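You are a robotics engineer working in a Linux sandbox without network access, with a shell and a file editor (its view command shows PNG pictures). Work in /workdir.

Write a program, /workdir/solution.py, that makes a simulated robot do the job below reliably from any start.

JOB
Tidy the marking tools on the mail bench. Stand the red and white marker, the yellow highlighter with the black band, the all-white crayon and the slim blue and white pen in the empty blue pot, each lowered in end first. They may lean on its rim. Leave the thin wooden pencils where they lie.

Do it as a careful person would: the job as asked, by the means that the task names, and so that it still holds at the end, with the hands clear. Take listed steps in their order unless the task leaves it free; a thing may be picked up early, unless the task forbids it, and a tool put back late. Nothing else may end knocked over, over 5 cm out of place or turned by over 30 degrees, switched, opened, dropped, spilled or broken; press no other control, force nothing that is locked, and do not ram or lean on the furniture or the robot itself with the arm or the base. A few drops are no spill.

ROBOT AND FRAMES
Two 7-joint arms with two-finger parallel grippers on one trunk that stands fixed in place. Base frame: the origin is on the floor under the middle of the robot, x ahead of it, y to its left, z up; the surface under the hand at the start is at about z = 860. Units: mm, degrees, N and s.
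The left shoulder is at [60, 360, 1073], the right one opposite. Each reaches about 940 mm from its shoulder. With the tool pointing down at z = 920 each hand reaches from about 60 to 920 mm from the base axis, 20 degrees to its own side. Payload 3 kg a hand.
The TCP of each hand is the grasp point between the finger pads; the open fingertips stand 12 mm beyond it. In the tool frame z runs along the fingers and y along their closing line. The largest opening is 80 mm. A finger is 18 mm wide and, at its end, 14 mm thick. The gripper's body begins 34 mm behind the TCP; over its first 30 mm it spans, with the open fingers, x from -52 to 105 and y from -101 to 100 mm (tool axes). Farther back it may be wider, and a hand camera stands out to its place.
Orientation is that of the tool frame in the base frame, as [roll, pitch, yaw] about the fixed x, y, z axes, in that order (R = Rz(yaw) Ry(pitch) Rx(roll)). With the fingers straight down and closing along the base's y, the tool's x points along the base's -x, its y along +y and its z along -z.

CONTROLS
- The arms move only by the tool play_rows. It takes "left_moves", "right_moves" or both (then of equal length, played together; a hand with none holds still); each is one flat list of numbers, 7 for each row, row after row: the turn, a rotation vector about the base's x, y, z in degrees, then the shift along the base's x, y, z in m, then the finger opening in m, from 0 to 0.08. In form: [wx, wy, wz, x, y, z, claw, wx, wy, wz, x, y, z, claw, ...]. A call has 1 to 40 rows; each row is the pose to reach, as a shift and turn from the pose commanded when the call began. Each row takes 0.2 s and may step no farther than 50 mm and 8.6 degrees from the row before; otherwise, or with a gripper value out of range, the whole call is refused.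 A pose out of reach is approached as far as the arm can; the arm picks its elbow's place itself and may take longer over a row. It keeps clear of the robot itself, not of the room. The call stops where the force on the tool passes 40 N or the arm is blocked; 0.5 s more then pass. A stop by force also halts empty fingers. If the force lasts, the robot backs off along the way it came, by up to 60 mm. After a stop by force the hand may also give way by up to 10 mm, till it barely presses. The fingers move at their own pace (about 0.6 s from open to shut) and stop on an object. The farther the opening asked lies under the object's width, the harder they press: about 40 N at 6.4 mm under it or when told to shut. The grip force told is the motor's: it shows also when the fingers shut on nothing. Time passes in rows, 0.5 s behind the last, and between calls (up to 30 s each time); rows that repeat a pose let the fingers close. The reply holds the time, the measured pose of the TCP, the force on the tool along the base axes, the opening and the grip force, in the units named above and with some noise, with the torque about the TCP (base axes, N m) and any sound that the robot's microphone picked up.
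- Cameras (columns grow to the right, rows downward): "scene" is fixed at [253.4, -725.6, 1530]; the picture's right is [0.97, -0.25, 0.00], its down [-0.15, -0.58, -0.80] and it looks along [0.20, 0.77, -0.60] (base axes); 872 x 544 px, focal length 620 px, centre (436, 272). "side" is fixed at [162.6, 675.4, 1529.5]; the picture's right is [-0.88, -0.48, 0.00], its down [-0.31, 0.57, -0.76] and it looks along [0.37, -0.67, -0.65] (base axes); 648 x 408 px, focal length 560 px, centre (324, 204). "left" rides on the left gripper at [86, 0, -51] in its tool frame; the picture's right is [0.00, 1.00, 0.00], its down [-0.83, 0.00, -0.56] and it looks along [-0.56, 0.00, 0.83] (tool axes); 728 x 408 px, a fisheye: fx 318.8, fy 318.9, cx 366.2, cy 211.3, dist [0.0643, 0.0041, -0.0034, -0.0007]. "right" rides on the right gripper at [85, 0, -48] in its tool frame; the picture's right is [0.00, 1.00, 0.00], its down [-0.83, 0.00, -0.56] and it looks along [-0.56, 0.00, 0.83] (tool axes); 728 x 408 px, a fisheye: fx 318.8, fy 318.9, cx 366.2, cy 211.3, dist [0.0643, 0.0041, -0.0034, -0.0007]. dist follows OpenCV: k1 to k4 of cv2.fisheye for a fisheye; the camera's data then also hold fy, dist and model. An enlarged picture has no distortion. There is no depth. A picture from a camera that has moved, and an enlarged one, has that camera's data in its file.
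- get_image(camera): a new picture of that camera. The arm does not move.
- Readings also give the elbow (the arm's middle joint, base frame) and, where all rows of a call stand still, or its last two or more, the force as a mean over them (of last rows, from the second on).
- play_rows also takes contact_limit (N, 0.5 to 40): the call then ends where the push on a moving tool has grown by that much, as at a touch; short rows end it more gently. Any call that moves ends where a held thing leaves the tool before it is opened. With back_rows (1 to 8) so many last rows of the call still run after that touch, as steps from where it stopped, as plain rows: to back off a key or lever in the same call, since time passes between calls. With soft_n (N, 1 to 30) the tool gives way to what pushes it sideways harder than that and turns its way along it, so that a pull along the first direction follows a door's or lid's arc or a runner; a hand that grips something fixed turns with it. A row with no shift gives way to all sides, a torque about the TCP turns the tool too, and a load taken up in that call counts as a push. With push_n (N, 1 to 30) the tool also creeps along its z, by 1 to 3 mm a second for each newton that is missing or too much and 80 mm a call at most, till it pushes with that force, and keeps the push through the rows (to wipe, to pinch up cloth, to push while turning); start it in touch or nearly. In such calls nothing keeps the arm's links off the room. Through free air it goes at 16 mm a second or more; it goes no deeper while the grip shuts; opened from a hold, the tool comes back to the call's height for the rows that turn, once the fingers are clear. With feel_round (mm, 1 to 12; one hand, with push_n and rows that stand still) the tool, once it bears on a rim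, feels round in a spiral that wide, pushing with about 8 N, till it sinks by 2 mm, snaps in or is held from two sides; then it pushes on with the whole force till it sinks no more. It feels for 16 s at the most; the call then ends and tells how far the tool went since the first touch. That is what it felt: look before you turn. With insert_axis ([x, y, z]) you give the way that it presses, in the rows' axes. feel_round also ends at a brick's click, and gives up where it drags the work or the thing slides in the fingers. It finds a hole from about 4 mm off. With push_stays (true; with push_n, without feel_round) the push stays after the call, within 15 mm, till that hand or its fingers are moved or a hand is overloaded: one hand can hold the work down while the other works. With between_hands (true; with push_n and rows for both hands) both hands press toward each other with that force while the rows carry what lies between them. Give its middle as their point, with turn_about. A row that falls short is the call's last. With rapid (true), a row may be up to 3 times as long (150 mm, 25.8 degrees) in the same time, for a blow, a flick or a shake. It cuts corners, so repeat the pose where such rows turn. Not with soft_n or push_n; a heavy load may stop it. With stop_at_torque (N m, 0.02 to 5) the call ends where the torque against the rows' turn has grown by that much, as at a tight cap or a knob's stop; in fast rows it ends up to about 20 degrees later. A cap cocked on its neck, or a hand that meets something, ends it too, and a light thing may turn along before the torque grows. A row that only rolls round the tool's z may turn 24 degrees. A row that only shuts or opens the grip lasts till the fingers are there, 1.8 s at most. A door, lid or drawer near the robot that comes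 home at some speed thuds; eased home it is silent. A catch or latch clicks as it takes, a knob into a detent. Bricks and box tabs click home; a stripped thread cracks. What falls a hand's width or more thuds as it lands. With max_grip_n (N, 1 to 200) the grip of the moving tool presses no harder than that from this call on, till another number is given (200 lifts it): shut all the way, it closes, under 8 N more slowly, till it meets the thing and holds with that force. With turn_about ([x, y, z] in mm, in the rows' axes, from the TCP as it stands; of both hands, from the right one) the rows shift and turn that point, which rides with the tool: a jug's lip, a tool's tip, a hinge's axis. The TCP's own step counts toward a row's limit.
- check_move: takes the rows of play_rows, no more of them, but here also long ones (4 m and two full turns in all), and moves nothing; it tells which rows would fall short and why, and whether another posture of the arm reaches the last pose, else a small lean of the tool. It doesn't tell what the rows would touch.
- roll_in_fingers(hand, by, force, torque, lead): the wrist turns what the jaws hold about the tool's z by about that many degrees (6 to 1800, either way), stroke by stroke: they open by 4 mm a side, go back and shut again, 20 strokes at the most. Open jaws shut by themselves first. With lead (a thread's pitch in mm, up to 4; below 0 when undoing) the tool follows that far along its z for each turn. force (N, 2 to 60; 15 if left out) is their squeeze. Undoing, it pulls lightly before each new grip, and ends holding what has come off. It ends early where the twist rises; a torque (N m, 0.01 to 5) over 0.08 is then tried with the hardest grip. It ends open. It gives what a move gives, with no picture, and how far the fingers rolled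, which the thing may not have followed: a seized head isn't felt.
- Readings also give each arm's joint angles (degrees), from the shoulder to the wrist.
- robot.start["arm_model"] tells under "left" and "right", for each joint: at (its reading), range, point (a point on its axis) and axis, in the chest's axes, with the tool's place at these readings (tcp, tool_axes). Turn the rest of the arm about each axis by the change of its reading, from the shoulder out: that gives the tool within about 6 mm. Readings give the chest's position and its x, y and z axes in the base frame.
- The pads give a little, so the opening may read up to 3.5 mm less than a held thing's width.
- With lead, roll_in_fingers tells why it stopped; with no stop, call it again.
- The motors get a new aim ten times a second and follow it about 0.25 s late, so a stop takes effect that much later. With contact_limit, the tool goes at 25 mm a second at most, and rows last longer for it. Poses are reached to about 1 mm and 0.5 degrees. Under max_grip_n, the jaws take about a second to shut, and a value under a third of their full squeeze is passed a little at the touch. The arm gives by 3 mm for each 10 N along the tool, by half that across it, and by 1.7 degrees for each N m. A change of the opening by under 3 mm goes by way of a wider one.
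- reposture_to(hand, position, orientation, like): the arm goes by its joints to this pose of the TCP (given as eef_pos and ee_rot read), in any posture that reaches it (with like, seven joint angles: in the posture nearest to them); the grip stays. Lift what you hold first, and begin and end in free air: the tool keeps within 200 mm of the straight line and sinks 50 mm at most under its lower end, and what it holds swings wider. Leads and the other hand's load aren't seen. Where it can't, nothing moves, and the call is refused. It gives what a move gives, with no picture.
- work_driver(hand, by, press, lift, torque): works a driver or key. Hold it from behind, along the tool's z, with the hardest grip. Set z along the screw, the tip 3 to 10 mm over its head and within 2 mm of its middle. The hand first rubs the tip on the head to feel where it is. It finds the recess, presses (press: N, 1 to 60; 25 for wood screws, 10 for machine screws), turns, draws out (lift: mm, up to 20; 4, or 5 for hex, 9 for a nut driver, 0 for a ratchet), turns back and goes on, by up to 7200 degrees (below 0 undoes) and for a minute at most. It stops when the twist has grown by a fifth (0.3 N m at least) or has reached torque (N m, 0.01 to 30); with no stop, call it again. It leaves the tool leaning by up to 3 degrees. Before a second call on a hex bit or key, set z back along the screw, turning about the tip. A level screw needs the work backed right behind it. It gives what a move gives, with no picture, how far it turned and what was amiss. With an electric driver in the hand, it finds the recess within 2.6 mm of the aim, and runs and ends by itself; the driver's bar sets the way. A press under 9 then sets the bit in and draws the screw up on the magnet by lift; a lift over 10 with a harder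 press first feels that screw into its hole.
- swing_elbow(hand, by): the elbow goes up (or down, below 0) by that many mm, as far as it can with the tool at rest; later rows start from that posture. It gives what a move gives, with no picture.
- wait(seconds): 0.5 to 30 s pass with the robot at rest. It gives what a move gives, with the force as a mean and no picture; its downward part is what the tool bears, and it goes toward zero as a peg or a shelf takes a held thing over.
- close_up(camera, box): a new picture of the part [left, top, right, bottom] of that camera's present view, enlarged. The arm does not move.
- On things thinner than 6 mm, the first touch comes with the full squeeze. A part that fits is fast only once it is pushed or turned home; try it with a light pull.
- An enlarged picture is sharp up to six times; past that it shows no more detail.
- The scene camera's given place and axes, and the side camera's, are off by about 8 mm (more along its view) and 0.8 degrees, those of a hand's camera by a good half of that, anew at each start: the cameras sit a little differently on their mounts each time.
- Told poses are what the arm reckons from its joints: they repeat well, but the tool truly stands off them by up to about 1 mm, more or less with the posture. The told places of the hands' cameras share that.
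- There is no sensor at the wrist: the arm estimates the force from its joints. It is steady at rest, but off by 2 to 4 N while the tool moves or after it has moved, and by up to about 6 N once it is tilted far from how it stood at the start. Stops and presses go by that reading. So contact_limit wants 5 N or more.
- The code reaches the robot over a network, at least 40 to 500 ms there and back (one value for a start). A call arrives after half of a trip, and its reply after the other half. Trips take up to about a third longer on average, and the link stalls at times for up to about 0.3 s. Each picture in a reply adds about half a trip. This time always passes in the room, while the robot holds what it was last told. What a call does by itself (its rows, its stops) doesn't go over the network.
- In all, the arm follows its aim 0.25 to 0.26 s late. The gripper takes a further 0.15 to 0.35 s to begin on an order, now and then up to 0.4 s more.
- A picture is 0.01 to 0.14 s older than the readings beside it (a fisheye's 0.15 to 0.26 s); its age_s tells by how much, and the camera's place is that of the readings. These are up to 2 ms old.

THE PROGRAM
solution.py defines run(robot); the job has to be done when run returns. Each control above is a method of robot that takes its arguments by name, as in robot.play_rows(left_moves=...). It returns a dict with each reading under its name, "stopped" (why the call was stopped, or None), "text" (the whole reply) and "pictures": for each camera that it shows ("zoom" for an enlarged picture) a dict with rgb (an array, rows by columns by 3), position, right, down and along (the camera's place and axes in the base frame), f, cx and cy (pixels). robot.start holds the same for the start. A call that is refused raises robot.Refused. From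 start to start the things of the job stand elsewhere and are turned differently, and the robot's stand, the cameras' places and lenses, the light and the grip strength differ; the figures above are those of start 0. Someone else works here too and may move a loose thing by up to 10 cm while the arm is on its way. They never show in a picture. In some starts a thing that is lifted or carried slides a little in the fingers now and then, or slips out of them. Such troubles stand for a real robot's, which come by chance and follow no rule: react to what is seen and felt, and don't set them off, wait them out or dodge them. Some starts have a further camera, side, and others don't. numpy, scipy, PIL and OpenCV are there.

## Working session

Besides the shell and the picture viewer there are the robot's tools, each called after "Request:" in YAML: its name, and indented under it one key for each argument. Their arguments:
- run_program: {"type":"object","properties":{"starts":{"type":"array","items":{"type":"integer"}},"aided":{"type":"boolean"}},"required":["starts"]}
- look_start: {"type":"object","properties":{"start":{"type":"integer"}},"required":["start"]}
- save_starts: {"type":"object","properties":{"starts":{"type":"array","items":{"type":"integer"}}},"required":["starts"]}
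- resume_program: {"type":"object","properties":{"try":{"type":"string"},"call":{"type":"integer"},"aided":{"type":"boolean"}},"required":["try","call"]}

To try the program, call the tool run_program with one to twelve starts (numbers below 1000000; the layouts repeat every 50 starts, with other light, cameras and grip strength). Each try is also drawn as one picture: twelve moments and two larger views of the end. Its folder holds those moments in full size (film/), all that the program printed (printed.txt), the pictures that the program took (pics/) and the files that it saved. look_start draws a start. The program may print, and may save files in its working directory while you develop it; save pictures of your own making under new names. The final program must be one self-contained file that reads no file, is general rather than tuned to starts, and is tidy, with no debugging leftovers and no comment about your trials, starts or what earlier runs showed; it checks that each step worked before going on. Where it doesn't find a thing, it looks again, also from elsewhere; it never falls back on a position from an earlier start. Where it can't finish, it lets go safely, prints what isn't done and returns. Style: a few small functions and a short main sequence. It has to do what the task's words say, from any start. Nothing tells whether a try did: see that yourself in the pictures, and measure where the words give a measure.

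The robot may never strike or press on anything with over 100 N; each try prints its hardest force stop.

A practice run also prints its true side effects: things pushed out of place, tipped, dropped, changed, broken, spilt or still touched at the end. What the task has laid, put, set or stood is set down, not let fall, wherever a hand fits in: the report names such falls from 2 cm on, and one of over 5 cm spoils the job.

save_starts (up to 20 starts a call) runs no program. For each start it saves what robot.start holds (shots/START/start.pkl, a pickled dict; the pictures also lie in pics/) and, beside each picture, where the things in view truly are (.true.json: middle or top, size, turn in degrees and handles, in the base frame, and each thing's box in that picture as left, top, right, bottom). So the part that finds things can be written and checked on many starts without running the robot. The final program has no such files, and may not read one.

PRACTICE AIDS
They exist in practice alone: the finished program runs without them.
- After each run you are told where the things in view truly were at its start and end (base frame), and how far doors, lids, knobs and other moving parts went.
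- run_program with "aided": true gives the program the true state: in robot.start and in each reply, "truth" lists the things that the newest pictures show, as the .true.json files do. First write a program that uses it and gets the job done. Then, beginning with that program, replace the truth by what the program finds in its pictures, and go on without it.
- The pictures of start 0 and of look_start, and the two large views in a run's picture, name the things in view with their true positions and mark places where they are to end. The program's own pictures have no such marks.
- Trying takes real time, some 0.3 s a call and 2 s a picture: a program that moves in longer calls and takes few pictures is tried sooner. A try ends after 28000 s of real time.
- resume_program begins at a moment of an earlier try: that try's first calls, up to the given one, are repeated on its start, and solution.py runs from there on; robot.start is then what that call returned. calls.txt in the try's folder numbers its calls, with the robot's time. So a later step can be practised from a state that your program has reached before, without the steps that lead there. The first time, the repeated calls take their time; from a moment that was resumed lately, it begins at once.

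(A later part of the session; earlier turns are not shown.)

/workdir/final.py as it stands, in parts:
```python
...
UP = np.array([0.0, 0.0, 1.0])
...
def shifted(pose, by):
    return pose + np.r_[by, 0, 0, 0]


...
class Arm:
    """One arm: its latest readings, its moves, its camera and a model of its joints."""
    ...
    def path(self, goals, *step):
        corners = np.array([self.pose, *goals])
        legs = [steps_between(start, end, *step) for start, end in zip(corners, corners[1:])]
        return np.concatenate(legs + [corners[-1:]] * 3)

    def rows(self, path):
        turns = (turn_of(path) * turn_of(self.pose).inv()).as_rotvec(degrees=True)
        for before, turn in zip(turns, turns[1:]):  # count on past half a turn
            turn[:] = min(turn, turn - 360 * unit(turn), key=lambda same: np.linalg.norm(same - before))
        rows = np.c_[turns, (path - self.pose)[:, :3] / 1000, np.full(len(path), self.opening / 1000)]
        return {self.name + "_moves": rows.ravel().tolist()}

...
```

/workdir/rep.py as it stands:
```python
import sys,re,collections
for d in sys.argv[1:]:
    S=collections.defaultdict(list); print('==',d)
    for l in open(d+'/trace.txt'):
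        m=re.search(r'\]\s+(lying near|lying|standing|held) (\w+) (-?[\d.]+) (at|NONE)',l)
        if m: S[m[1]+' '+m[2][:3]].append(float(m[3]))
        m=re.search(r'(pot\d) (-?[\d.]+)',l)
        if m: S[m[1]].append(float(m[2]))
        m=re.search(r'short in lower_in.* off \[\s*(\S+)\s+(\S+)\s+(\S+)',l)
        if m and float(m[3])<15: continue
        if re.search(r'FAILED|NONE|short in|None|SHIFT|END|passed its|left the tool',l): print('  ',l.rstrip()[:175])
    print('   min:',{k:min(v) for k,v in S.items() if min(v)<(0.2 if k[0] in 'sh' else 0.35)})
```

Request:
run_program:
  starts: [50,54,57,61,62,63,64,65]
  aided: true

```text
start 50: the program ran to its end; ended at 411 s after 182 calls; force stops 0; side effects: none; picture: runs/009_start50/film.png
truly, at the start (base frame, mm): marker middle [412.0, -247.0, 868.0], turned 105.0 degrees; pencil pot middle [323.0, -13.0, 905.0], turned -148.0 degrees; highlighter middle [483.0, -30.0, 867.0], turned -69.0 degrees; lumber crayon middle [336.0, 237.0, 867.0], turned 43.0 degrees; pen middle [489.0, 108.0, 864.0], turned -48.0 degrees; sample parcel middle [550.0, -230.0, 895.0], turned -88.0 degrees; heavy stapler lever middle [808.0, 123.0, 1043.0], turned to -0.0 degrees (shut 0.0, open 24.0); postal scale tare key middle [629.0, -285.0, 888.0], slid to -0.0 (shut 0.0, open 3.0); postage meter clear key middle [769.0, -387.0, 978.0], slid to -0.0 (shut 0.0, open 3.0); hole punch lever middle [828.0, 330.0, 1051.0], turned to -0.0 degrees (shut 0.0, open 36.0); postal scale middle [722.0, -230.0, 882.0], turned -90.0 degrees; postage meter seven key middle [796.0, -387.0, 978.0], slid to -0.0 (shut 0.0, open 3.0); postage meter zero key middle [769.0, -414.0, 978.0], slid to -0.0 (shut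 0.0, open 3.0); postage meter eight key middle [796.0, -414.0, 978.0], slid to -0.0 (shut 0.0, open 3.0); postage meter four key middle [823.0, -387.0, 978.0], slid to -0.0 (shut 0.0, open 3.0); postage meter enter key middle [769.0, -441.0, 978.0], slid to -0.0 (shut 0.0, open 3.0)
truly, at the end (base frame, mm): marker middle [305.0, -23.0, 932.0], turned -93.0 degrees; pencil pot middle [323.0, -13.0, 905.0], turned -148.0 degrees; highlighter middle [334.0, -28.0, 932.0], turned 146.0 degrees; lumber crayon middle [332.0, 3.0, 921.0], turned 95.0 degrees; pen middle [305.0, -7.0, 931.0], turned 67.0 degrees; sealed letter middle [557.0, -523.0, 870.0], turned -88.0 degrees; sealed letter middle [557.0, -519.0, 866.0], turned -90.0 degrees; sealed letter middle [557.0, -515.0, 862.0], turned -92.0 degrees; sign in a laminating pouch middle [570.0, 425.0, 861.0], turned -179.0 degrees; contract middle [375.0, -660.0, 862.0], turned 177.0 degrees; postage meter power switch middle [758.0, -505.0, 979.0], turned to 12.0 degrees (shut -12.0, open 12.0)
truly, parts that move: heavy stapler lever turns from 0 (shut) to 24 (open) degrees: -0 at the start, -0 to -0 on the way, -0 at the end; postal scale tare key slides from 0 (shut) to 3 (open) mm: -0 at the start, -0 to -0 on the way, -0 at the end; postage meter clear key slides from 0 (shut) to 3 (open) mm: -0 at the start, -0 to -0 on the way, -0 at the end; hole punch lever turns from 0 (shut) to 36 (open) degrees: -0 at the start, -0 to -0 on the way, -0 at the end; postage meter seven key slides from 0 (shut) to 3 (open) mm: -0 at the start, -0 to -0 on the way, -0 at the end; postage meter zero key slides from 0 (shut) to 3 (open) mm: -0 at the start, -0 to -0 on the way, -0 at the end; postage meter eight key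 slides from 0 (shut) to 3 (open) mm: -0 at the start, -0 to -0 on the way, -0 at the end; postage meter four key slides from 0 (shut) to 3 (open) mm: -0 at the start, -0 to -0 on the way, -0 at the end

start 54: the program ran to its end; ended at 412 s after 181 calls; force stops 0; side effects: none; picture: runs/009_start54/film.png
truly, at the start (base frame, mm): marker middle [471.0, 55.0, 868.0], turned 76.0 degrees; pencil pot middle [350.0, 183.0, 905.0], turned -100.0 degrees; highlighter middle [285.0, -422.0, 867.0], turned 173.0 degrees; lumber crayon middle [329.0, -65.0, 867.0], turned -176.0 degrees; pen middle [338.0, 363.0, 864.0], turned -129.0 degrees; sign in a laminating pouch middle [570.0, 235.0, 860.0], turned 178.0 degrees; hole punch lever middle [828.0, 280.0, 1051.0], turned to -0.0 degrees (shut 0.0, open 36.0); sample parcel middle [550.0, -280.0, 895.0], turned -88.0 degrees; heavy stapler lever middle [808.0, 73.0, 1043.0], turned to -0.0 degrees (shut 0.0, open 24.0); sign in a laminating pouch middle [570.0, 375.0, 861.0], turned -179.0 degrees; postal scale tare key middle [629.0, -335.0, 888.0], slid to -0.0 (shut 0.0, open 3.0); postal scale middle [722.0, -280.0, 882.0], turned -90.0 degrees; postage meter clear key middle [769.0, -437.0, 978.0], slid to -0.0 (shut 0.0, open 3.0); postage meter seven key middle [796.0, -437.0, 978.0], slid to -0.0 (shut 0.0, open 3.0); staple driver middle [841.0, 73.0, 937.0], slid to 0.0 (shut -1.0, open 13.0); postage meter zero key middle [769.0, -464.0, 978.0], slid to -0.0 (shut 0.0, open 3.0)
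truly, at the end (base frame, mm): marker middle [329.0, 186.0, 932.0], turned -24.0 degrees; pencil pot middle [350.0, 183.0, 905.0], turned -100.0 degrees; highlighter middle [340.0, 172.0, 928.0], turned 29.0 degrees; lumber crayon middle [352.0, 200.0, 921.0], turned 38.0 degrees; pen middle [360.0, 170.0, 925.0], turned 73.0 degrees; sealed letter middle [557.0, -573.0, 870.0], turned -88.0 degrees; sealed letter middle [557.0, -569.0, 866.0], turned -90.0 degrees; sealed letter middle [557.0, -565.0, 862.0], turned -92.0 degrees; sample parcel middle [550.0, -280.0, 895.0], turned -88.0 degrees; bid middle [375.0, 720.0, 862.0], turned -176.0 degrees; sign in a laminating pouch middle [570.0, 375.0, 861.0], turned -179.0 degrees; contract middle [375.0, -710.0, 862.0], turned 177.0 degrees; postal scale tare key middle [629.0, -335.0, 888.0], slid to -0.0 (shut 0.0, open 3.0); postage meter power switch middle [758.0, -555.0, 979.0], turned to 12.0 degrees (shut -12.0, open 12.0)
truly, parts that move: hole punch lever turns from 0 (shut) to 36 (open) degrees: -0 at the start, -0 to -0 on the way, -0 at the end; heavy stapler lever turns from 0 (shut) to 24 (open) degrees: -0 at the start, -0 to -0 on the way, -0 at the end; postal scale tare key slides from 0 (shut) to 3 (open) mm: -0 at the start, -0 to -0 on the way, -0 at the end; postage meter clear key slides from 0 (shut) to 3 (open) mm: -0 at the start, -0 to -0 on the way, -0 at the end; postage meter seven key slides from 0 (shut) to 3 (open) mm: -0 at the start, -0 to -0 on the way, -0 at the end; staple driver slides from -1 (shut) to 13 (open) mm: 0 at the start, 0 to 0 on the way, 0 at the end; postage meter zero key slides from 0 (shut) to 3 (open) mm: -0 at the start, -0 to -0 on the way, -0 at the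 end; postage meter power switch turns from -12 (shut) to 12 (open) degrees: 12 at the start, 12 to 12 on the way, 12 at the end

start 57: the program ran to its end; ended at 1768 s after 674 calls; force stops 0; side effects: none; picture: runs/009_start57/film.png
truly, at the start (base frame, mm): marker middle [273.0, -68.0, 868.0], turned 73.0 degrees; pencil pot middle [318.0, 109.0, 905.0], turned -154.0 degrees; highlighter middle [417.0, -359.0, 867.0], turned -113.0 degrees; lumber crayon middle [494.0, 34.0, 867.0], turned -44.0 degrees; pen middle [449.0, 294.0, 864.0], turned 138.0 degrees; hole punch lever middle [828.0, 230.0, 1051.0], turned to -0.0 degrees (shut 0.0, open 36.0); sign in a laminating pouch middle [570.0, 185.0, 860.0], turned 178.0 degrees; sign in a laminating pouch middle [570.0, 325.0, 861.0], turned -179.0 degrees; heavy stapler lever middle [808.0, 23.0, 1043.0], turned to -0.0 degrees (shut 0.0, open 24.0); sample parcel middle [550.0, -330.0, 895.0], turned -88.0 degrees; laminator power switch middle [774.0, 480.0, 952.0], turned to -12.0 degrees (shut -12.0, open 12.0); hole punch middle [808.0, 230.0, 901.0], turned -90.0 degrees; punch pins middle [890.0, 230.0, 923.0], slid to 0.0 (shut -1.0, open 14.0); staple driver middle [841.0, 23.0, 937.0], slid to 0.0 (shut -1.0, open 13.0); postal scale tare key middle [629.0, -385.0, 888.0], slid to -0.0 (shut 0.0, open 3.0)
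truly, at the end (base frame, mm): marker middle [273.0, -68.0, 868.0], turned 73.0 degrees; pencil pot middle [318.0, 109.0, 905.0], turned -154.0 degrees; highlighter middle [313.0, 102.0, 925.0], turned 43.0 degrees; lumber crayon middle [313.0, 131.0, 921.0], turned 12.0 degrees; pen middle [295.0, 117.0, 931.0], turned -15.0 degrees; sample parcel middle [550.0, -330.0, 895.0], turned -88.0 degrees; bid middle [375.0, 670.0, 862.0], turned -176.0 degrees; sealed letter middle [557.0, -623.0, 870.0], turned -88.0 degrees; sealed letter middle [557.0, -619.0, 866.0], turned -90.0 degrees; postal scale tare key middle [629.0, -385.0, 888.0], slid to -0.0 (shut 0.0, open 3.0); sealed letter middle [557.0, -615.0, 862.0], turned -92.0 degrees; sign in a laminating pouch middle [570.0, 325.0, 861.0], turned -179.0 degrees
truly, parts that move: hole punch lever turns from 0 (shut) to 36 (open) degrees: -0 at the start, -0 to -0 on the way, -0 at the end; heavy stapler lever turns from 0 (shut) to 24 (open) degrees: -0 at the start, -0 to -0 on the way, -0 at the end; laminator power switch turns from -12 (shut) to 12 (open) degrees: -12 at the start, -12 to -12 on the way, -12 at the end; punch pins slides from -1 (shut) to 14 (open) mm: 0 at the start, 0 to 0 on the way, 0 at the end; staple driver slides from -1 (shut) to 13 (open) mm: 0 at the start, 0 to 0 on the way, 0 at the end; postal scale tare key slides from 0 (shut) to 3 (open) mm: -0 at the start, -0 to -0 on the way, -0 at the end; postage meter clear key slides from 0 (shut) to 3 (open) mm: -0 at the start, -0 to -0 on the way, -0 at the end; postage meter zero key slides from 0 (shut) to 3 (open) mm: -0 at the start, -0 to -0 on the way, -0 at the end
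Not done: not seen standing in the pot: marker

start 61: the program ran to its end; ended at 586 s after 232 calls; force stops 0; side effects: none; picture: runs/009_start61/film.png
truly, at the start (base frame, mm): marker middle [454.0, -119.0, 868.0], turned -27.0 degrees; pencil pot middle [368.0, 141.0, 905.0], turned 101.0 degrees; highlighter middle [374.0, -289.0, 867.0], turned 137.0 degrees; lumber crayon middle [309.0, 315.0, 867.0], turned 42.0 degrees; pen middle [465.0, 167.0, 864.0], turned 97.0 degrees; heavy stapler lever middle [808.0, 73.0, 1043.0], turned to -0.0 degrees (shut 0.0, open 24.0); sign in a laminating pouch middle [570.0, 375.0, 861.0], turned -179.0 degrees; sign in a laminating pouch middle [570.0, 235.0, 860.0], turned 178.0 degrees; sample parcel middle [550.0, -280.0, 895.0], turned -88.0 degrees; postal scale middle [722.0, -280.0, 882.0], turned -90.0 degrees; postal scale tare key middle [629.0, -335.0, 888.0], slid to -0.0 (shut 0.0, open 3.0); hole punch lever middle [828.0, 280.0, 1051.0], turned to -0.0 degrees (shut 0.0, open 36.0); staple driver middle [841.0, 73.0, 937.0], slid to 0.0 (shut -1.0, open 13.0); heavy stapler middle [787.0, -15.0, 915.0], turned -90.0 degrees; postage meter clear key middle [769.0, -437.0, 978.0], slid to -0.0 (shut 0.0, open 3.0); postage meter seven key middle [796.0, -437.0, 978.0], slid to -0.0 (shut 0.0, open 3.0)
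truly, at the end (base frame, mm): marker middle [353.0, 129.0, 932.0], turned 99.0 degrees; pencil pot middle [368.0, 141.0, 905.0], turned 101.0 degrees; highlighter middle [380.0, 123.0, 932.0], turned 11.0 degrees; lumber crayon middle [380.0, 142.0, 921.0], turned 66.0 degrees; pen middle [355.0, 159.0, 931.0], turned -39.0 degrees; sealed letter middle [557.0, -573.0, 870.0], turned -88.0 degrees; sealed letter middle [557.0, -569.0, 866.0], turned -90.0 degrees; sealed letter middle [557.0, -565.0, 862.0], turned -92.0 degrees; sample parcel middle [550.0, -280.0, 895.0], turned -88.0 degrees; sign in a laminating pouch middle [570.0, 375.0, 861.0], turned -179.0 degrees; contract middle [375.0, -710.0, 862.0], turned 177.0 degrees; postal scale tare key middle [629.0, -335.0, 888.0], slid to -0.0 (shut 0.0, open 3.0); postage meter power switch middle [758.0, -555.0, 979.0], turned to 12.0 degrees (shut -12.0, open 12.0); bid middle [375.0, 720.0, 862.0], turned -176.0 degrees
truly, parts that move: heavy stapler lever turns from 0 (shut) to 24 (open) degrees: -0 at the start, -0 to -0 on the way, -0 at the end; postal scale tare key slides from 0 (shut) to 3 (open) mm: -0 at the start, -0 to -0 on the way, -0 at the end; hole punch lever turns from 0 (shut) to 36 (open) degrees: -0 at the start, -0 to -0 on the way, -0 at the end; staple driver slides from -1 (shut) to 13 (open) mm: 0 at the start, 0 to 0 on the way, 0 at the end; postage meter clear key slides from 0 (shut) to 3 (open) mm: -0 at the start, -0 to -0 on the way, -0 at the end; postage meter seven key slides from 0 (shut) to 3 (open) mm: -0 at the start, -0 to -0 on the way, -0 at the end; laminator power switch turns from -12 (shut) to 12 (open) degrees: -12 at the start, -12 to -12 on the way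, -12 at the end; postage meter power switch turns from -12 (shut) to 12 (open) degrees: 12 at the start, 12 to 12 on the way, 12 at the end

start 62: the program ran to its end; ended at 407 s after 180 calls; force stops 0; side effects: none; picture: runs/009_start62/film.png
truly, at the start (base frame, mm): marker middle [269.0, -63.0, 868.0], turned -88.0 degrees; pencil pot middle [327.0, 116.0, 905.0], turned -50.0 degrees; highlighter middle [394.0, -189.0, 867.0], turned -38.0 degrees; lumber crayon middle [502.0, -14.0, 867.0], turned -43.0 degrees; pen middle [333.0, 369.0, 864.0], turned -42.0 degrees; sample parcel middle [550.0, -280.0, 895.0], turned -88.0 degrees; hole punch lever middle [828.0, 280.0, 1051.0], turned to -0.0 degrees (shut 0.0, open 36.0); postal scale tare key middle [629.0, -335.0, 888.0], slid to -0.0 (shut 0.0, open 3.0); heavy stapler lever middle [808.0, 73.0, 1043.0], turned to -0.0 degrees (shut 0.0, open 24.0); sign in a laminating pouch middle [570.0, 235.0, 860.0], turned 178.0 degrees; postal scale middle [722.0, -280.0, 882.0], turned -90.0 degrees; sign in a laminating pouch middle [570.0, 375.0, 861.0], turned -179.0 degrees; postage meter clear key middle [769.0, -437.0, 978.0], slid to -0.0 (shut 0.0, open 3.0); heavy stapler middle [787.0, -15.0, 915.0], turned -90.0 degrees; staple driver middle [841.0, 73.0, 937.0], slid to 0.0 (shut -1.0, open 13.0); postage meter seven key middle [796.0, -437.0, 978.0], slid to -0.0 (shut 0.0, open 3.0)
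truly, at the end (base frame, mm): marker middle [308.0, 115.0, 931.0], turned 165.0 degrees; pencil pot middle [327.0, 116.0, 905.0], turned -50.0 degrees; highlighter middle [341.0, 101.0, 931.0], turned 162.0 degrees; lumber crayon middle [341.0, 128.0, 921.0], turned 129.0 degrees; pen middle [317.0, 135.0, 931.0], turned 116.0 degrees; sealed letter middle [557.0, -573.0, 870.0], turned -88.0 degrees; sealed letter middle [557.0, -569.0, 866.0], turned -90.0 degrees; sealed letter middle [557.0, -565.0, 862.0], turned -92.0 degrees; sample parcel middle [550.0, -280.0, 895.0], turned -88.0 degrees; sign in a laminating pouch middle [570.0, 375.0, 861.0], turned -179.0 degrees; contract middle [375.0, -710.0, 862.0], turned 177.0 degrees; postal scale tare key middle [629.0, -335.0, 888.0], slid to -0.0 (shut 0.0, open 3.0); postage meter power switch middle [758.0, -555.0, 979.0], turned to 12.0 degrees (shut -12.0, open 12.0); bid middle [375.0, 720.0, 862.0], turned -176.0 degrees
truly, parts that move: hole punch lever turns from 0 (shut) to 36 (open) degrees: -0 at the start, -0 to -0 on the way, -0 at the end; postal scale tare key slides from 0 (shut) to 3 (open) mm: -0 at the start, -0 to -0 on the way, -0 at the end; heavy stapler lever turns from 0 (shut) to 24 (open) degrees: -0 at the start, -0 to -0 on the way, -0 at the end; postage meter clear key slides from 0 (shut) to 3 (open) mm: -0 at the start, -0 to -0 on the way, -0 at the end; staple driver slides from -1 (shut) to 13 (open) mm: 0 at the start, 0 to 0 on the way, 0 at the end; postage meter seven key slides from 0 (shut) to 3 (open) mm: -0 at the start, -0 to -0 on the way, -0 at the end; laminator power switch turns from -12 (shut) to 12 (open) degrees: -12 at the start, -12 to -12 on the way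, -12 at the end; postage meter power switch turns from -12 (shut) to 12 (open) degrees: 12 at the start, 12 to 12 on the way, 12 at the end

start 63: the program ran to its end; ended at 783 s after 291 calls; force stops 0; side effects: none; picture: runs/009_start63/film.png
truly, at the start (base frame, mm): marker middle [322.0, 47.0, 868.0], turned 69.0 degrees; pencil pot middle [499.0, 40.0, 905.0], turned -79.0 degrees; highlighter middle [395.0, -208.0, 867.0], turned 65.0 degrees; lumber crayon middle [443.0, 397.0, 867.0], turned 106.0 degrees; pen middle [536.0, 174.0, 864.0], turned 70.0 degrees; sample parcel middle [600.0, -230.0, 895.0], turned -88.0 degrees; postal scale tare key middle [679.0, -285.0, 888.0], slid to -0.0 (shut 0.0, open 3.0); hole punch lever middle [878.0, 330.0, 1051.0], turned to -0.0 degrees (shut 0.0, open 36.0); sign in a laminating pouch middle [620.0, 425.0, 861.0], turned -179.0 degrees; sign in a laminating pouch middle [620.0, 285.0, 860.0], turned 178.0 degrees; postal scale middle [772.0, -230.0, 882.0], turned -90.0 degrees; heavy stapler lever middle [858.0, 123.0, 1043.0], turned to -0.0 degrees (shut 0.0, open 24.0); laminator power switch middle [824.0, 580.0, 952.0], turned to -12.0 degrees (shut -12.0, open 12.0); postage meter clear key middle [819.0, -387.0, 978.0], slid to -0.0 (shut 0.0, open 3.0); postage meter zero key middle [819.0, -414.0, 978.0], slid to -0.0 (shut 0.0, open 3.0); postage meter seven key middle [846.0, -387.0, 978.0], slid to -0.0 (shut 0.0, open 3.0)
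truly, at the end (base frame, mm): marker middle [481.0, 31.0, 932.0], turned 81.0 degrees; pencil pot middle [499.0, 40.0, 905.0], turned -80.0 degrees; highlighter middle [500.0, 21.0, 931.0], turned -68.0 degrees; lumber crayon middle [510.0, 52.0, 921.0], turned -97.0 degrees; pen middle [487.0, 46.0, 931.0], turned -94.0 degrees; contract middle [425.0, -660.0, 862.0], turned 177.0 degrees; sealed letter middle [607.0, -523.0, 870.0], turned -88.0 degrees; sealed letter middle [607.0, -519.0, 866.0], turned -90.0 degrees; sealed letter middle [607.0, -515.0, 862.0], turned -92.0 degrees; sign in a laminating pouch middle [621.0, 425.0, 861.0], turned -178.0 degrees
truly, parts that move: postal scale tare key slides from 0 (shut) to 3 (open) mm: -0 at the start, -0 to -0 on the way, -0 at the end; hole punch lever turns from 0 (shut) to 36 (open) degrees: -0 at the start, -0 to -0 on the way, -0 at the end; heavy stapler lever turns from 0 (shut) to 24 (open) degrees: -0 at the start, -0 to -0 on the way, -0 at the end; laminator power switch turns from -12 (shut) to 12 (open) degrees: -12 at the start, -12 to -12 on the way, -12 at the end; postage meter clear key slides from 0 (shut) to 3 (open) mm: -0 at the start, -0 to -0 on the way, -0 at the end; postage meter zero key slides from 0 (shut) to 3 (open) mm: -0 at the start, -0 to -0 on the way, -0 at the end; postage meter seven key slides from 0 (shut) to 3 (open) mm: -0 at the start, -0 to -0 on the way, -0 at the end; staple driver slides from -1 (shut) to 13 (open) mm: 0 at the start, 0 to 0 on the way, 0 at the end

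start 64: the program ran to its end; ended at 915 s after 393 calls; force stops 0; side effects: none; picture: runs/009_start64/film.png
truly, at the start (base frame, mm): marker middle [555.0, -214.0, 868.0], turned -86.0 degrees; pencil pot middle [512.0, -51.0, 905.0], turned 166.0 degrees; highlighter middle [393.0, -449.0, 867.0], turned -66.0 degrees; lumber crayon middle [364.0, 218.0, 867.0], turned 93.0 degrees; pen middle [596.0, 110.0, 864.0], turned 85.0 degrees; hole punch lever middle [928.0, 180.0, 1051.0], turned to -0.0 degrees (shut 0.0, open 36.0); sign in a laminating pouch middle [670.0, 135.0, 860.0], turned 178.0 degrees; sign in a laminating pouch middle [670.0, 275.0, 861.0], turned -179.0 degrees; sample parcel middle [650.0, -380.0, 895.0], turned -88.0 degrees
truly, at the end (base frame, mm): marker middle [498.0, -65.0, 932.0], turned 105.0 degrees; pencil pot middle [512.0, -51.0, 905.0], turned 166.0 degrees; highlighter middle [524.0, -45.0, 927.0], turned -111.0 degrees; lumber crayon middle [510.0, -33.0, 921.0], turned 131.0 degrees; pen middle [489.0, -54.0, 929.0], turned -104.0 degrees; bid middle [475.0, 620.0, 862.0], turned -176.0 degrees; sample parcel middle [650.0, -380.0, 895.0], turned -88.0 degrees
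truly, parts that move: hole punch lever turns from 0 (shut) to 36 (open) degrees: -0 at the start, -0 to -0 on the way, -0 at the end; laminator power switch turns from -12 (shut) to 12 (open) degrees: -12 at the start, -12 to -12 on the way, -12 at the end; laminator front upper roller turns from 0 (shut) to 360 (open) degrees: 0 at the start, 0 to 0 on the way, 0 at the end; heavy stapler lever turns from 0 (shut) to 24 (open) degrees: -0 at the start, -0 to -0 on the way, -0 at the end; staple driver slides from -1 (shut) to 13 (open) mm: 0 at the start, 0 to 0 on the way, 0 at the end; combs drawer slides from 0 (shut) to 368 (open) mm: 0 at the start, 0 to 0 on the way, 0 at the end; postal scale tare key slides from 0 (shut) to 3 (open) mm: -0 at the start, -0 to -0 on the way, -0 at the end; postage meter clear key slides from 0 (shut) to 3 (open) mm: -0 at the start, -0 to -0 on the way, -0 at the end

start 65: the program ran to its end; ended at 408 s after 181 calls; force stops 0; side effects: none; picture: runs/009_start65/film.png
truly, at the start (base frame, mm): marker middle [448.0, -180.0, 868.0], turned -104.0 degrees; pencil pot middle [283.0, -93.0, 905.0], turned -60.0 degrees; highlighter middle [335.0, -421.0, 867.0], turned -85.0 degrees; lumber crayon middle [494.0, -3.0, 867.0], turned -103.0 degrees; pen middle [362.0, 208.0, 864.0], turned -23.0 degrees; heavy stapler lever middle [808.0, 23.0, 1043.0], turned to -0.0 degrees (shut 0.0, open 24.0); hole punch lever middle [827.0, 230.0, 1051.0], turned to -0.0 degrees (shut 0.0, open 36.0); staple driver middle [841.0, 23.0, 937.0], slid to 0.0 (shut -1.0, open 13.0); sign in a laminating pouch middle [570.0, 185.0, 860.0], turned 178.0 degrees; punch pins middle [890.0, 230.0, 923.0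], slid to 0.0 (shut -1.0, open 14.0); hole punch middle [807.0, 230.0, 901.0], turned -90.0 degrees; heavy stapler middle [787.0, -65.0, 915.0], turned -90.0 degrees; sample parcel middle [550.0, -330.0, 895.0], turned -88.0 degrees; sign in a laminating pouch middle [570.0, 325.0, 861.0], turned -179.0 degrees; postal scale tare key middle [629.0, -385.0, 888.0], slid to -0.0 (shut 0.0, open 3.0); postage meter clear key middle [769.0, -487.0, 978.0], slid to -0.0 (shut 0.0, open 3.0)
truly, at the end (base frame, mm): marker middle [263.0, -98.0, 932.0], turned 28.0 degrees; pencil pot middle [283.0, -93.0, 905.0], turned -60.0 degrees; highlighter middle [293.0, -111.0, 931.0], turned -101.0 degrees; lumber crayon middle [293.0, -73.0, 921.0], turned 34.0 degrees; pen middle [270.0, -81.0, 931.0], turned -140.0 degrees; sample parcel middle [550.0, -330.0, 895.0], turned -88.0 degrees; bid middle [375.0, 670.0, 862.0], turned -176.0 degrees; sealed letter middle [557.0, -623.0, 870.0], turned -88.0 degrees; sealed letter middle [557.0, -619.0, 866.0], turned -90.0 degrees; postal scale tare key middle [629.0, -385.0, 888.0], slid to -0.0 (shut 0.0, open 3.0); sealed letter middle [557.0, -615.0, 862.0], turned -92.0 degrees; sign in a laminating pouch middle [570.0, 325.0, 861.0], turned -179.0 degrees
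truly, parts that move: heavy stapler lever turns from 0 (shut) to 24 (open) degrees: -0 at the start, -0 to -0 on the way, -0 at the end; hole punch lever turns from 0 (shut) to 36 (open) degrees: -0 at the start, -0 to -0 on the way, -0 at the end; staple driver slides from -1 (shut) to 13 (open) mm: 0 at the start, 0 to 0 on the way, 0 at the end; punch pins slides from -1 (shut) to 14 (open) mm: 0 at the start, 0 to 0 on the way, 0 at the end; postal scale tare key slides from 0 (shut) to 3 (open) mm: -0 at the start, -0 to -0 on the way, -0 at the end; postage meter clear key slides from 0 (shut) to 3 (open) mm: -0 at the start, -0 to -0 on the way, -0 at the end; laminator power switch turns from -12 (shut) to 12 (open) degrees: -12 at the start, -12 to -12 on the way, -12 at the end; postage meter zero key slides from 0 (shut) to 3 (open) mm: -0 at the start, -0 to -0 on the way, -0 at the end
```

```bash
cd /workdir; python3 rep.py runs/009_start{50,54,61,62,63,64,65} | cut -c1-160; head -22 runs/009_start57/trace.txt | cut -c1-170; grep -E "marker" runs/009_start57/trace.txt | cut -c1-130 | tail -8
```

```text
== runs/009_start50
   [153 353s]       move fell short in pick left [449.1 148.3 875.1 179.9 -44.9 312.5] off [ 0.5  0.4 -0.  -0.1  0.1 -0.1] [-59.1 -37.6  95.3 156.3 132.9  46.2 
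   [182 411s] END cpu 74
   min: {'lying cra': 0.28, 'lying near cra': 0.27, 'held cra': 0.14, 'lying near pen': 0.33}
== runs/009_start54
   [181 412s] END cpu 80
   min: {'lying cra': 0.25, 'lying near cra': 0.23, 'standing cra': 0.14}
== runs/009_start61
   [46 125s]   lying near marker -0.24 NONE [ 487.7 -130.2  -35.6]
   [46 125s]   pick FAILED w 34.4
   [50 136s] tidy marker FAILED
   [232 586s] END cpu 115
   min: {'lying cra': 0.24, 'lying near mar': -0.24, 'standing hig': 0.16, 'lying near cra': 0.23, 'standing cra': 0.16}
== runs/009_start62
   [180 407s] END cpu 80
   min: {'pot1': 0.33, 'lying near cra': 0.13, 'standing cra': 0.19}
== runs/009_start63
   [83 231s]       stop: stopped in row 8 (right hand): the held thing left the tool; the commanded pose is now the measured one []
   [83 231s]       move fell short in pick right [ 426.1 -161.5 1074.2  179.9  -36.9  244.6] off [-0.5 -0.2 -0.8  0.   0.   0.1] [ -9.3  -3.3  45.3 119.9 -14.7 
   [83 231s]   pick FAILED w 0.0
   [87 239s] tidy highlighter FAILED
   [138 387s]       stop: stopped in row 9 (right hand): the held thing left the tool; the commanded pose is now the measured one []
   [138 387s]       move fell short in stand right [ 455.6 -156.3 1086.5  177.5  -25.7  122.7] off [ -84.6 -191.3  -42.     8.4  -72.9 -189.4] [-34.1 -23.9  46.
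   [146 403s] tidy highlighter FAILED
   [274 740s]   pot1 0.14 NONE
   [291 783s] END cpu 126
   min: {'pot1': 0.14, 'standing mar': 0.18, 'lying near hig': 0.32, 'standing hig': 0.15, 'lying near cra': 0.1, 'held cra': 0.17}
== runs/009_start64
   [48 116s]       stop: stopped in row 7 (right hand): the held thing left the tool; the commanded pose is now the measured one []
   [48 116s]       move fell short in pick right [ 548.8 -164.7 1075.5  179.8  -19.5  274.9] off [-0.9  0.3  0.5  0.2  0.2  0. ] [  6.2   0.6  21.6 116.6 -19.  
   [48 116s]   pick FAILED w 0.0
   [52 123s] tidy marker FAILED
   [134 325s]   lying near highlighter -0.25 NONE [ 385.5 -449.4  -45. ]
   [134 325s]   pick FAILED w 33.3
   [139 336s] tidy highlighter FAILED
   [189 459s]       stop: stopped in row 7 (right hand): the held thing left the tool; the commanded pose is now the measured one ['heard: thud']
   [189 459s]       move fell short in stand right [ 483.3 -235.1 1094.9  176.3  -10.1  301.8] off [ -71.5 -181.4  -33.4    6.3  -57.9  -10.9] [   3.5  -19.6   
   [196 470s] tidy highlighter FAILED
   [279 657s]       stop: stopped in row 7 (left hand): the held thing left the tool; the commanded pose is now the measured one []
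   [279 657s]       move fell short in pick left [ 445.3  170.4 1052.2  180.1  -45.    92.8] off [-11.1  -0.4 -22.8   0.2   0.3  -0.3] [-17.   -1.7  57.2 124.3 
   [279 657s]   pick FAILED w 0.0
   [283 665s] tidy crayon FAILED
   [393 915s] END cpu 176
   min: {'lying cra': 0.2, 'lying near hig': -0.25, 'lying near cra': 0.17, 'held cra': 0.09, 'standing cra': 0.19}
== runs/009_start65
   [181 408s] END cpu 78
   min: {'pot1': 0.27, 'lying near cra': 0.17, 'held cra': 0.12, 'standing cra': 0.18}
[27 52s] calibrate [(array([-0.9,  2.5, -1.2,  0.1, -0.1,  0.3]), [4.68, 0.16, 0.33]), (array([ 0.9, -2.1, 10.3, -0.1, -0.5, -0. ]), [4.89, 0.16, 0.34])]
[27 52s]   parcel at [ 548. -328.] err [-2.  2.] front err -2
[27 52s]   pot8 0.9 at [318.9 108.2] err [ 0.9 -0.8]
[27 52s]   lying marker 0.39 at [271.9 -67.6 868. ] err [-1.1  0.4  0. ]
[27 52s]   lying highlighter 0.52 at [ 416.8 -360.2  867.5] err [-0.2 -1.2  0.5]
[27 52s]   lying crayon 0.44 at [495.2  32.7 867. ] err [ 1.2 -1.3  0. ]
[27 52s]   lying pen 0.59 at [448.3 293.4 864.5] err [-0.7 -0.6  0.5]
[38 96s]   pot4 0.78 at [317.6 108.2] err [-0.4 -0.8]
[39 96s] PLAN marker ('left', 45, 12, array([ 254., -122.,  876.,  180.,  -45.,   72.]), array([310.,  99., 989., 188.,  40.,  65.]))
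[41 109s]   pot1 0.74 at [316.9 109. ] err [-1.1  0. ]
[42 109s]   lying near marker 0.53 at [272.7 -68.7 868. ] err [-0.3 -0.7  0. ]
[43 115s]       move fell short in pick left [ 255.5 -122.8 1010.3  180.2  -44.9   72.9] off [-1.7  1.3 64.3  0.2  0.1 -1.5] [-83.3 -24.5 156.6  97.4 -14.6  98.  -32.1] w
[43 115s]   pick FAILED w 33.6
[47 128s] tidy marker FAILED
[74 180s]   parcel at [ 548. -328.] err [-2.  2.] front err -2
[74 180s]   pot8 0.9 at [318.7 108.5] err [ 0.7 -0.5]
[74 180s]   lying marker 0.4 at [271.4 -67.5 868. ] err [-1.6  0.5  0. ]
[74 180s]   lying highlighter 0.52 at [ 416.7 -360.   867.5] err [-0.3 -1.   0.5]
[74 180s]   lying crayon 0.46 at [494.9  33.1 867. ] err [ 0.9 -0.9  0. ]
[74 180s]   lying pen 0.6 at [448.6 293.2 864.5] err [-0.4 -0.8  0.5]
[85 232s]   pot4 0.77 at [317.8 108.1] err [-0.2 -0.9]
[86 232s] PLAN marker ('left', 45, 20, array([ 256., -114.,  876.,  180.,  -45.,   72.]), array([310., 100., 981., 188.,  40.,  65.]))
[607 1572s]   lying marker 0.39 at [271.6 -67.8 868. ] err [-1.4  0.2  0. ]
[619 1605s] PLAN marker ('left', 45, 20, array([ 256., -115.,  876.,  180.,  -45.,   72.]), array([329.,  94., 981., 178.,  36.,  
[622 1622s]   lying near marker 0.52 at [272.7 -68.3 868. ] err [-0.3 -0.3  0. ]
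[627 1641s] tidy marker FAILED
[654 1693s]   lying marker 0.39 at [271.4 -67.3 868. ] err [-1.6  0.7  0. ]
[666 1728s] PLAN marker ('left', 45, 20, array([ 256., -114.,  876.,  180.,  -45.,   72.]), array([332.,  94., 981., 180.,  40.,  
[669 1746s]   lying near marker 0.52 at [272.9 -68.7 868. ] err [-0.1 -0.7  0. ]
[674 1768s] tidy marker FAILED
```

```bash
cd /workdir; grep -E "short|stop:|check" runs/009_start57/trace.txt | grep -v lower_in | cut -c1-230; ls runs/009_start57/film; cat runs/009_start57/printed.txt | head
```

```text
[43 115s]       move fell short in pick left [ 255.5 -122.8 1010.3  180.2  -44.9   72.9] off [-1.7  1.3 64.3  0.2  0.1 -1.5] [-83.3 -24.5 156.6  97.4 -14.6  98.  -32.1] w 33.6
[90 251s]       move fell short in pick left [ 258.3 -114.9  999.4  180.1  -45.2   73.1] off [-1.3  1.4 53.4  0.1 -0.2 -1.2] [-85.2 -23.9 158.6  99.6 -15.5  96.5 -31.1] w 33.6
[137 382s]       move fell short in pick left [ 255.2 -122.6 1009.1  180.3  -45.1   72.7] off [-1.7  1.5 63.1  0.3 -0.1 -0.6] [-85.5 -24.3 159.2  97.4 -15.4  98.2 -31.6] w 33.6
[184 518s]       move fell short in pick left [ 257.9 -114.8  999.8  180.   -44.9   72.8] off [-1.3  1.4 53.8  0.   0.1 -0.6] [-84.5 -23.6 157.9 100.  -15.4  96.  -31.4] w 33.6
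[293 792s]       stop: stopped in row 4 (right hand): the force on the tool changed by as much as was asked; the commanded pose now l []
[328 870s]       stop: stopped in row 4 (right hand): the force on the tool changed by as much as was asked; the commanded pose now l []
[365 964s]       stop: stopped in row 4 (right hand): the force on the tool changed by as much as was asked; the commanded pose now l []
[388 1025s]       move fell short in pick left [ 257.9 -115.9 1000.3  180.3  -45.1   73.1] off [-1.6  0.4 54.3  0.3 -0.1 -1.3] [-86.7 -23.8 160.2  99.2 -15.7  96.9 -30.8] w 33.6
[435 1145s]       move fell short in pick left [ 257.2 -115.1  999.7  180.4  -44.8   72.1] off [-2.   1.1 53.7  0.4  0.2 -1.1] [-85.7 -23.4 159.4 100.1 -15.9  96.  -31.5] w 33.9
[482 1265s]       move fell short in pick left [ 258.  -115.6  998.5  179.9  -45.    73.6] off [-1.5  0.6 52.5 -0.1  0.  -0.8] [-87.2 -23.7 160.8  99.5 -15.9  96.6 -30.2] w 33.9
[529 1385s]       move fell short in pick left [ 257.4 -115.7  999.1  180.5  -44.7   73. ] off [-2.   0.8 53.1  0.5  0.3 -1.3] [-87.  -23.5 160.6  99.6 -15.6  96.5 -30.7] w 34.2
[576 1506s]       move fell short in pick left [ 258.4 -115.9 1000.5  179.9  -45.2   73.6] off [-1.4  0.5 54.5 -0.1 -0.2 -1.1] [-84.8 -24.1 158.   99.3 -15.1  96.7 -31.1] w 34.2
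[623 1628s]       move fell short in pick left [ 258.  -115.4  999.7  180.1  -45.    73.4] off [-1.6  0.6 53.7  0.1  0.  -1.2] [-84.6 -24.  157.8  99.6 -15.   96.4 -31.2] w 33.6
[670 1752s]       move fell short in pick left [ 258.7 -114.9  999.6  180.2  -45.1   73.2] off [-1.1  1.6 53.6  0.2 -0.1 -1.5] [-85.3 -23.8 158.6  99.6 -15.4  96.5 -31.1] w 33.6
00_0s.png
01_42s.png
02_104s.png
03_169s.png
04_267s.png
05_381s.png
06_564s.png
07_819s.png
08_1070s.png
09_1326s.png
10_1556s.png
11_1768s.png
Not done: not seen standing in the pot: marker
```

View /workdir/runs/009_start57/film.png

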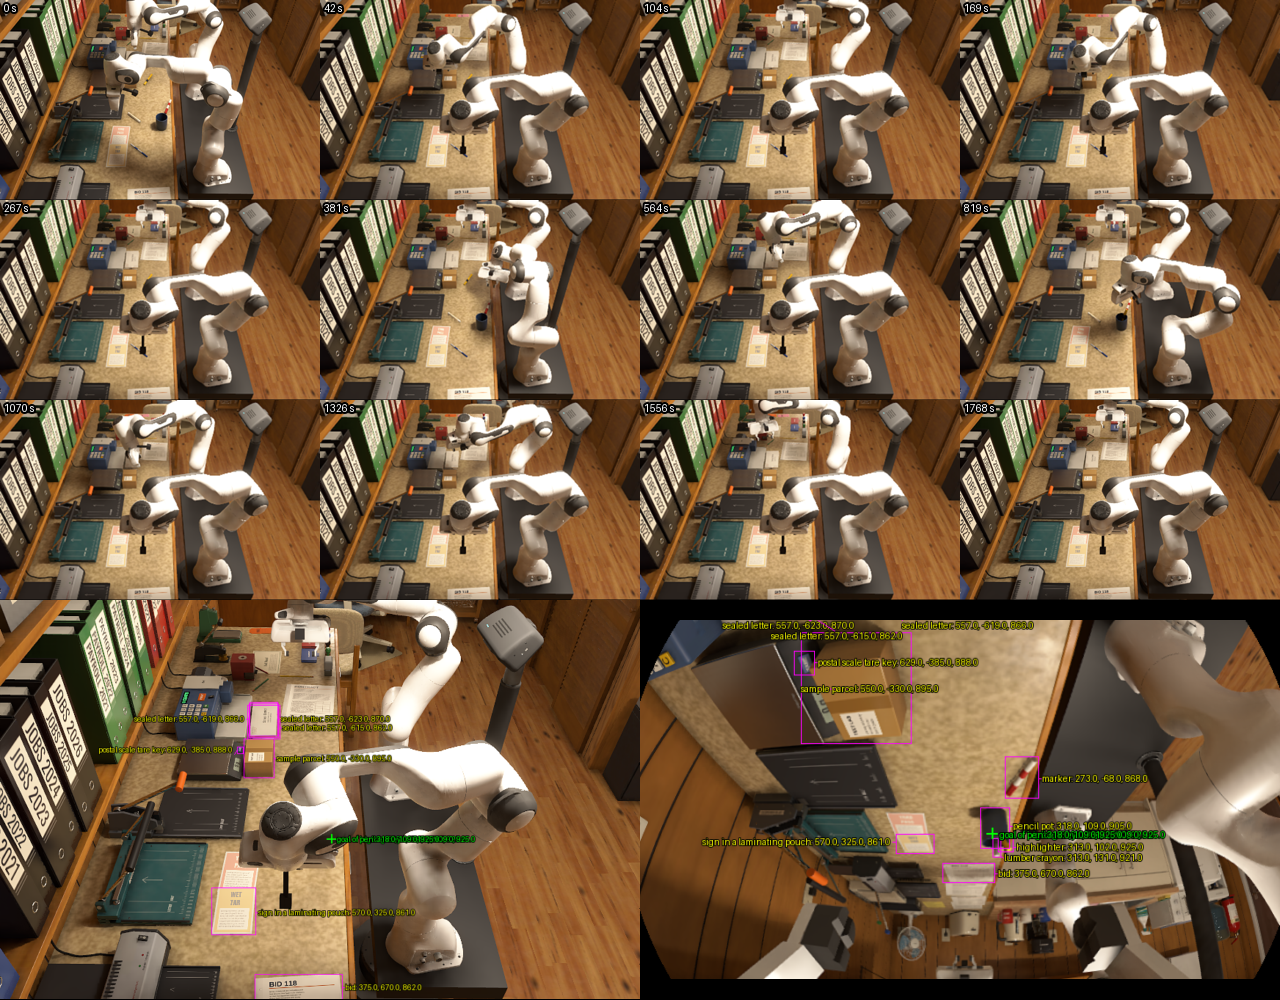

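```bash
cd /workdir; cp final.py solution.py; cat >> solution.py <<'E'
def run(robot):
    arm=Arm(robot,'left'); arm.opening=34
    print(arm.pose,arm.joints)
    goal=shifted(arm.pose,-130*UP)
    print(robot.check_move(**arm.rows(arm.path([goal],200.,30.)))['text'][:300])
    r=robot.play_rows(**arm.rows(arm.path([goal],40.)),contact_limit=8)
    print(r['stopped'],[l for l in r['text'].split('\n') if not l.startswith(('right','chest'))])
E
```

```text
(no output)
```

Request:
resume_program:
  try: "009_start57"
  call: 42

```text
start 57: the program ran to its end; ended at 115 s after 2 calls; force stops 0; side effects: none; picture: runs/010_start57/film.png
truly, at the start (base frame, mm): marker middle [273.0, -68.0, 868.0], turned 73.0 degrees; pencil pot middle [318.0, 109.0, 905.0], turned -154.0 degrees; highlighter middle [417.0, -359.0, 867.0], turned -113.0 degrees; lumber crayon middle [494.0, 34.0, 867.0], turned -44.0 degrees; pen middle [449.0, 294.0, 864.0], turned 138.0 degrees; hole punch lever middle [828.0, 230.0, 1051.0], turned to -0.0 degrees (shut 0.0, open 36.0); sign in a laminating pouch middle [570.0, 185.0, 860.0], turned 178.0 degrees; sign in a laminating pouch middle [570.0, 325.0, 861.0], turned -179.0 degrees; heavy stapler lever middle [808.0, 23.0, 1043.0], turned to -0.0 degrees (shut 0.0, open 24.0); sample parcel middle [550.0, -330.0, 895.0], turned -88.0 degrees; laminator power switch middle [774.0, 480.0, 952.0], turned to -12.0 degrees (shut -12.0, open 12.0); hole punch middle [808.0, 230.0, 901.0], turned -90.0 degrees; punch pins middle [890.0, 230.0, 923.0], slid to 0.0 (shut -1.0, open 14.0); staple driver middle [841.0, 23.0, 937.0], slid to 0.0 (shut -1.0, open 13.0); postal scale tare key middle [629.0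, -385.0, 888.0], slid to -0.0 (shut 0.0, open 3.0)
truly, at the end (base frame, mm): marker middle [273.0, -68.0, 868.0], turned 73.0 degrees; pencil pot middle [318.0, 109.0, 905.0], turned -154.0 degrees; highlighter middle [417.0, -359.0, 867.0], turned -113.0 degrees; lumber crayon middle [494.0, 34.0, 867.0], turned -44.0 degrees; pen middle [449.0, 294.0, 864.0], turned 138.0 degrees; sample parcel middle [550.0, -330.0, 895.0], turned -88.0 degrees; combs drawer middle [439.0, 40.0, 710.0], slid to 0.0 (shut 0.0, open 368.0); sealed letter middle [557.0, -623.0, 870.0], turned -88.0 degrees; sealed letter middle [557.0, -619.0, 866.0], turned -90.0 degrees; postal scale tare key middle [629.0, -385.0, 888.0], slid to -0.0 (shut 0.0, open 3.0); sealed letter middle [557.0, -615.0, 862.0], turned -92.0 degrees
truly, parts that move: hole punch lever turns from 0 (shut) to 36 (open) degrees: -0 at the start, -0 to -0 on the way, -0 at the end; heavy stapler lever turns from 0 (shut) to 24 (open) degrees: -0 at the start, -0 to -0 on the way, -0 at the end; laminator power switch turns from -12 (shut) to 12 (open) degrees: -12 at the start, -12 to -12 on the way, -12 at the end; punch pins slides from -1 (shut) to 14 (open) mm: 0 at the start, 0 to 0 on the way, 0 at the end; staple driver slides from -1 (shut) to 13 (open) mm: 0 at the start, 0 to 0 on the way, 0 at the end; postal scale tare key slides from 0 (shut) to 3 (open) mm: -0 at the start, -0 to -0 on the way, -0 at the end; postage meter clear key slides from 0 (shut) to 3 (open) mm: -0 at the start, -0 to -0 on the way, -0 at the end; postage meter zero key slides from 0 (shut) to 3 (open) mm: -0 at the start, -0 to -0 on the way, -0 at the end
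[ 253.9 -122.2 1074.4  180.2  -44.9   71.8] [-49.6 -37.9 111.7  93.8   1.6 102.4 -51.4]
left hand would fall short: row 1, 2, 3, 4 (row 1: the arm would meet the other arm; short by 65.0 mm and 0.0 degrees; another posture of the arm reaches the last pose)
None ['time: 114.8', 'left_eef_pos: [253.9, -121.8, 1009.5]', 'left_ee_rot: [-179.8, -44.9, 71.9]', 'left_wrist_force: [-1.4, 0.4, 2.0]', 'left_torque: [-0.14, -0.18, -0.19]', 'left_width: 33.6', 'left_gripper_force: 0.1', 'left_joint angles: [-83.2, -24.0, 157.0, 98.3, -15.2, 97.3, -32.4]', 'left_elbow: [69.1, 159.8, 1331.0]', 'left hand out of reach, approached as far as the arm can: row 3 (row 3: the arm would meet the other arm; short by 33.0 mm and 0.0 degrees)', "left joints allow a turn about the tool's z of: [170.0, 0.0]"]
```

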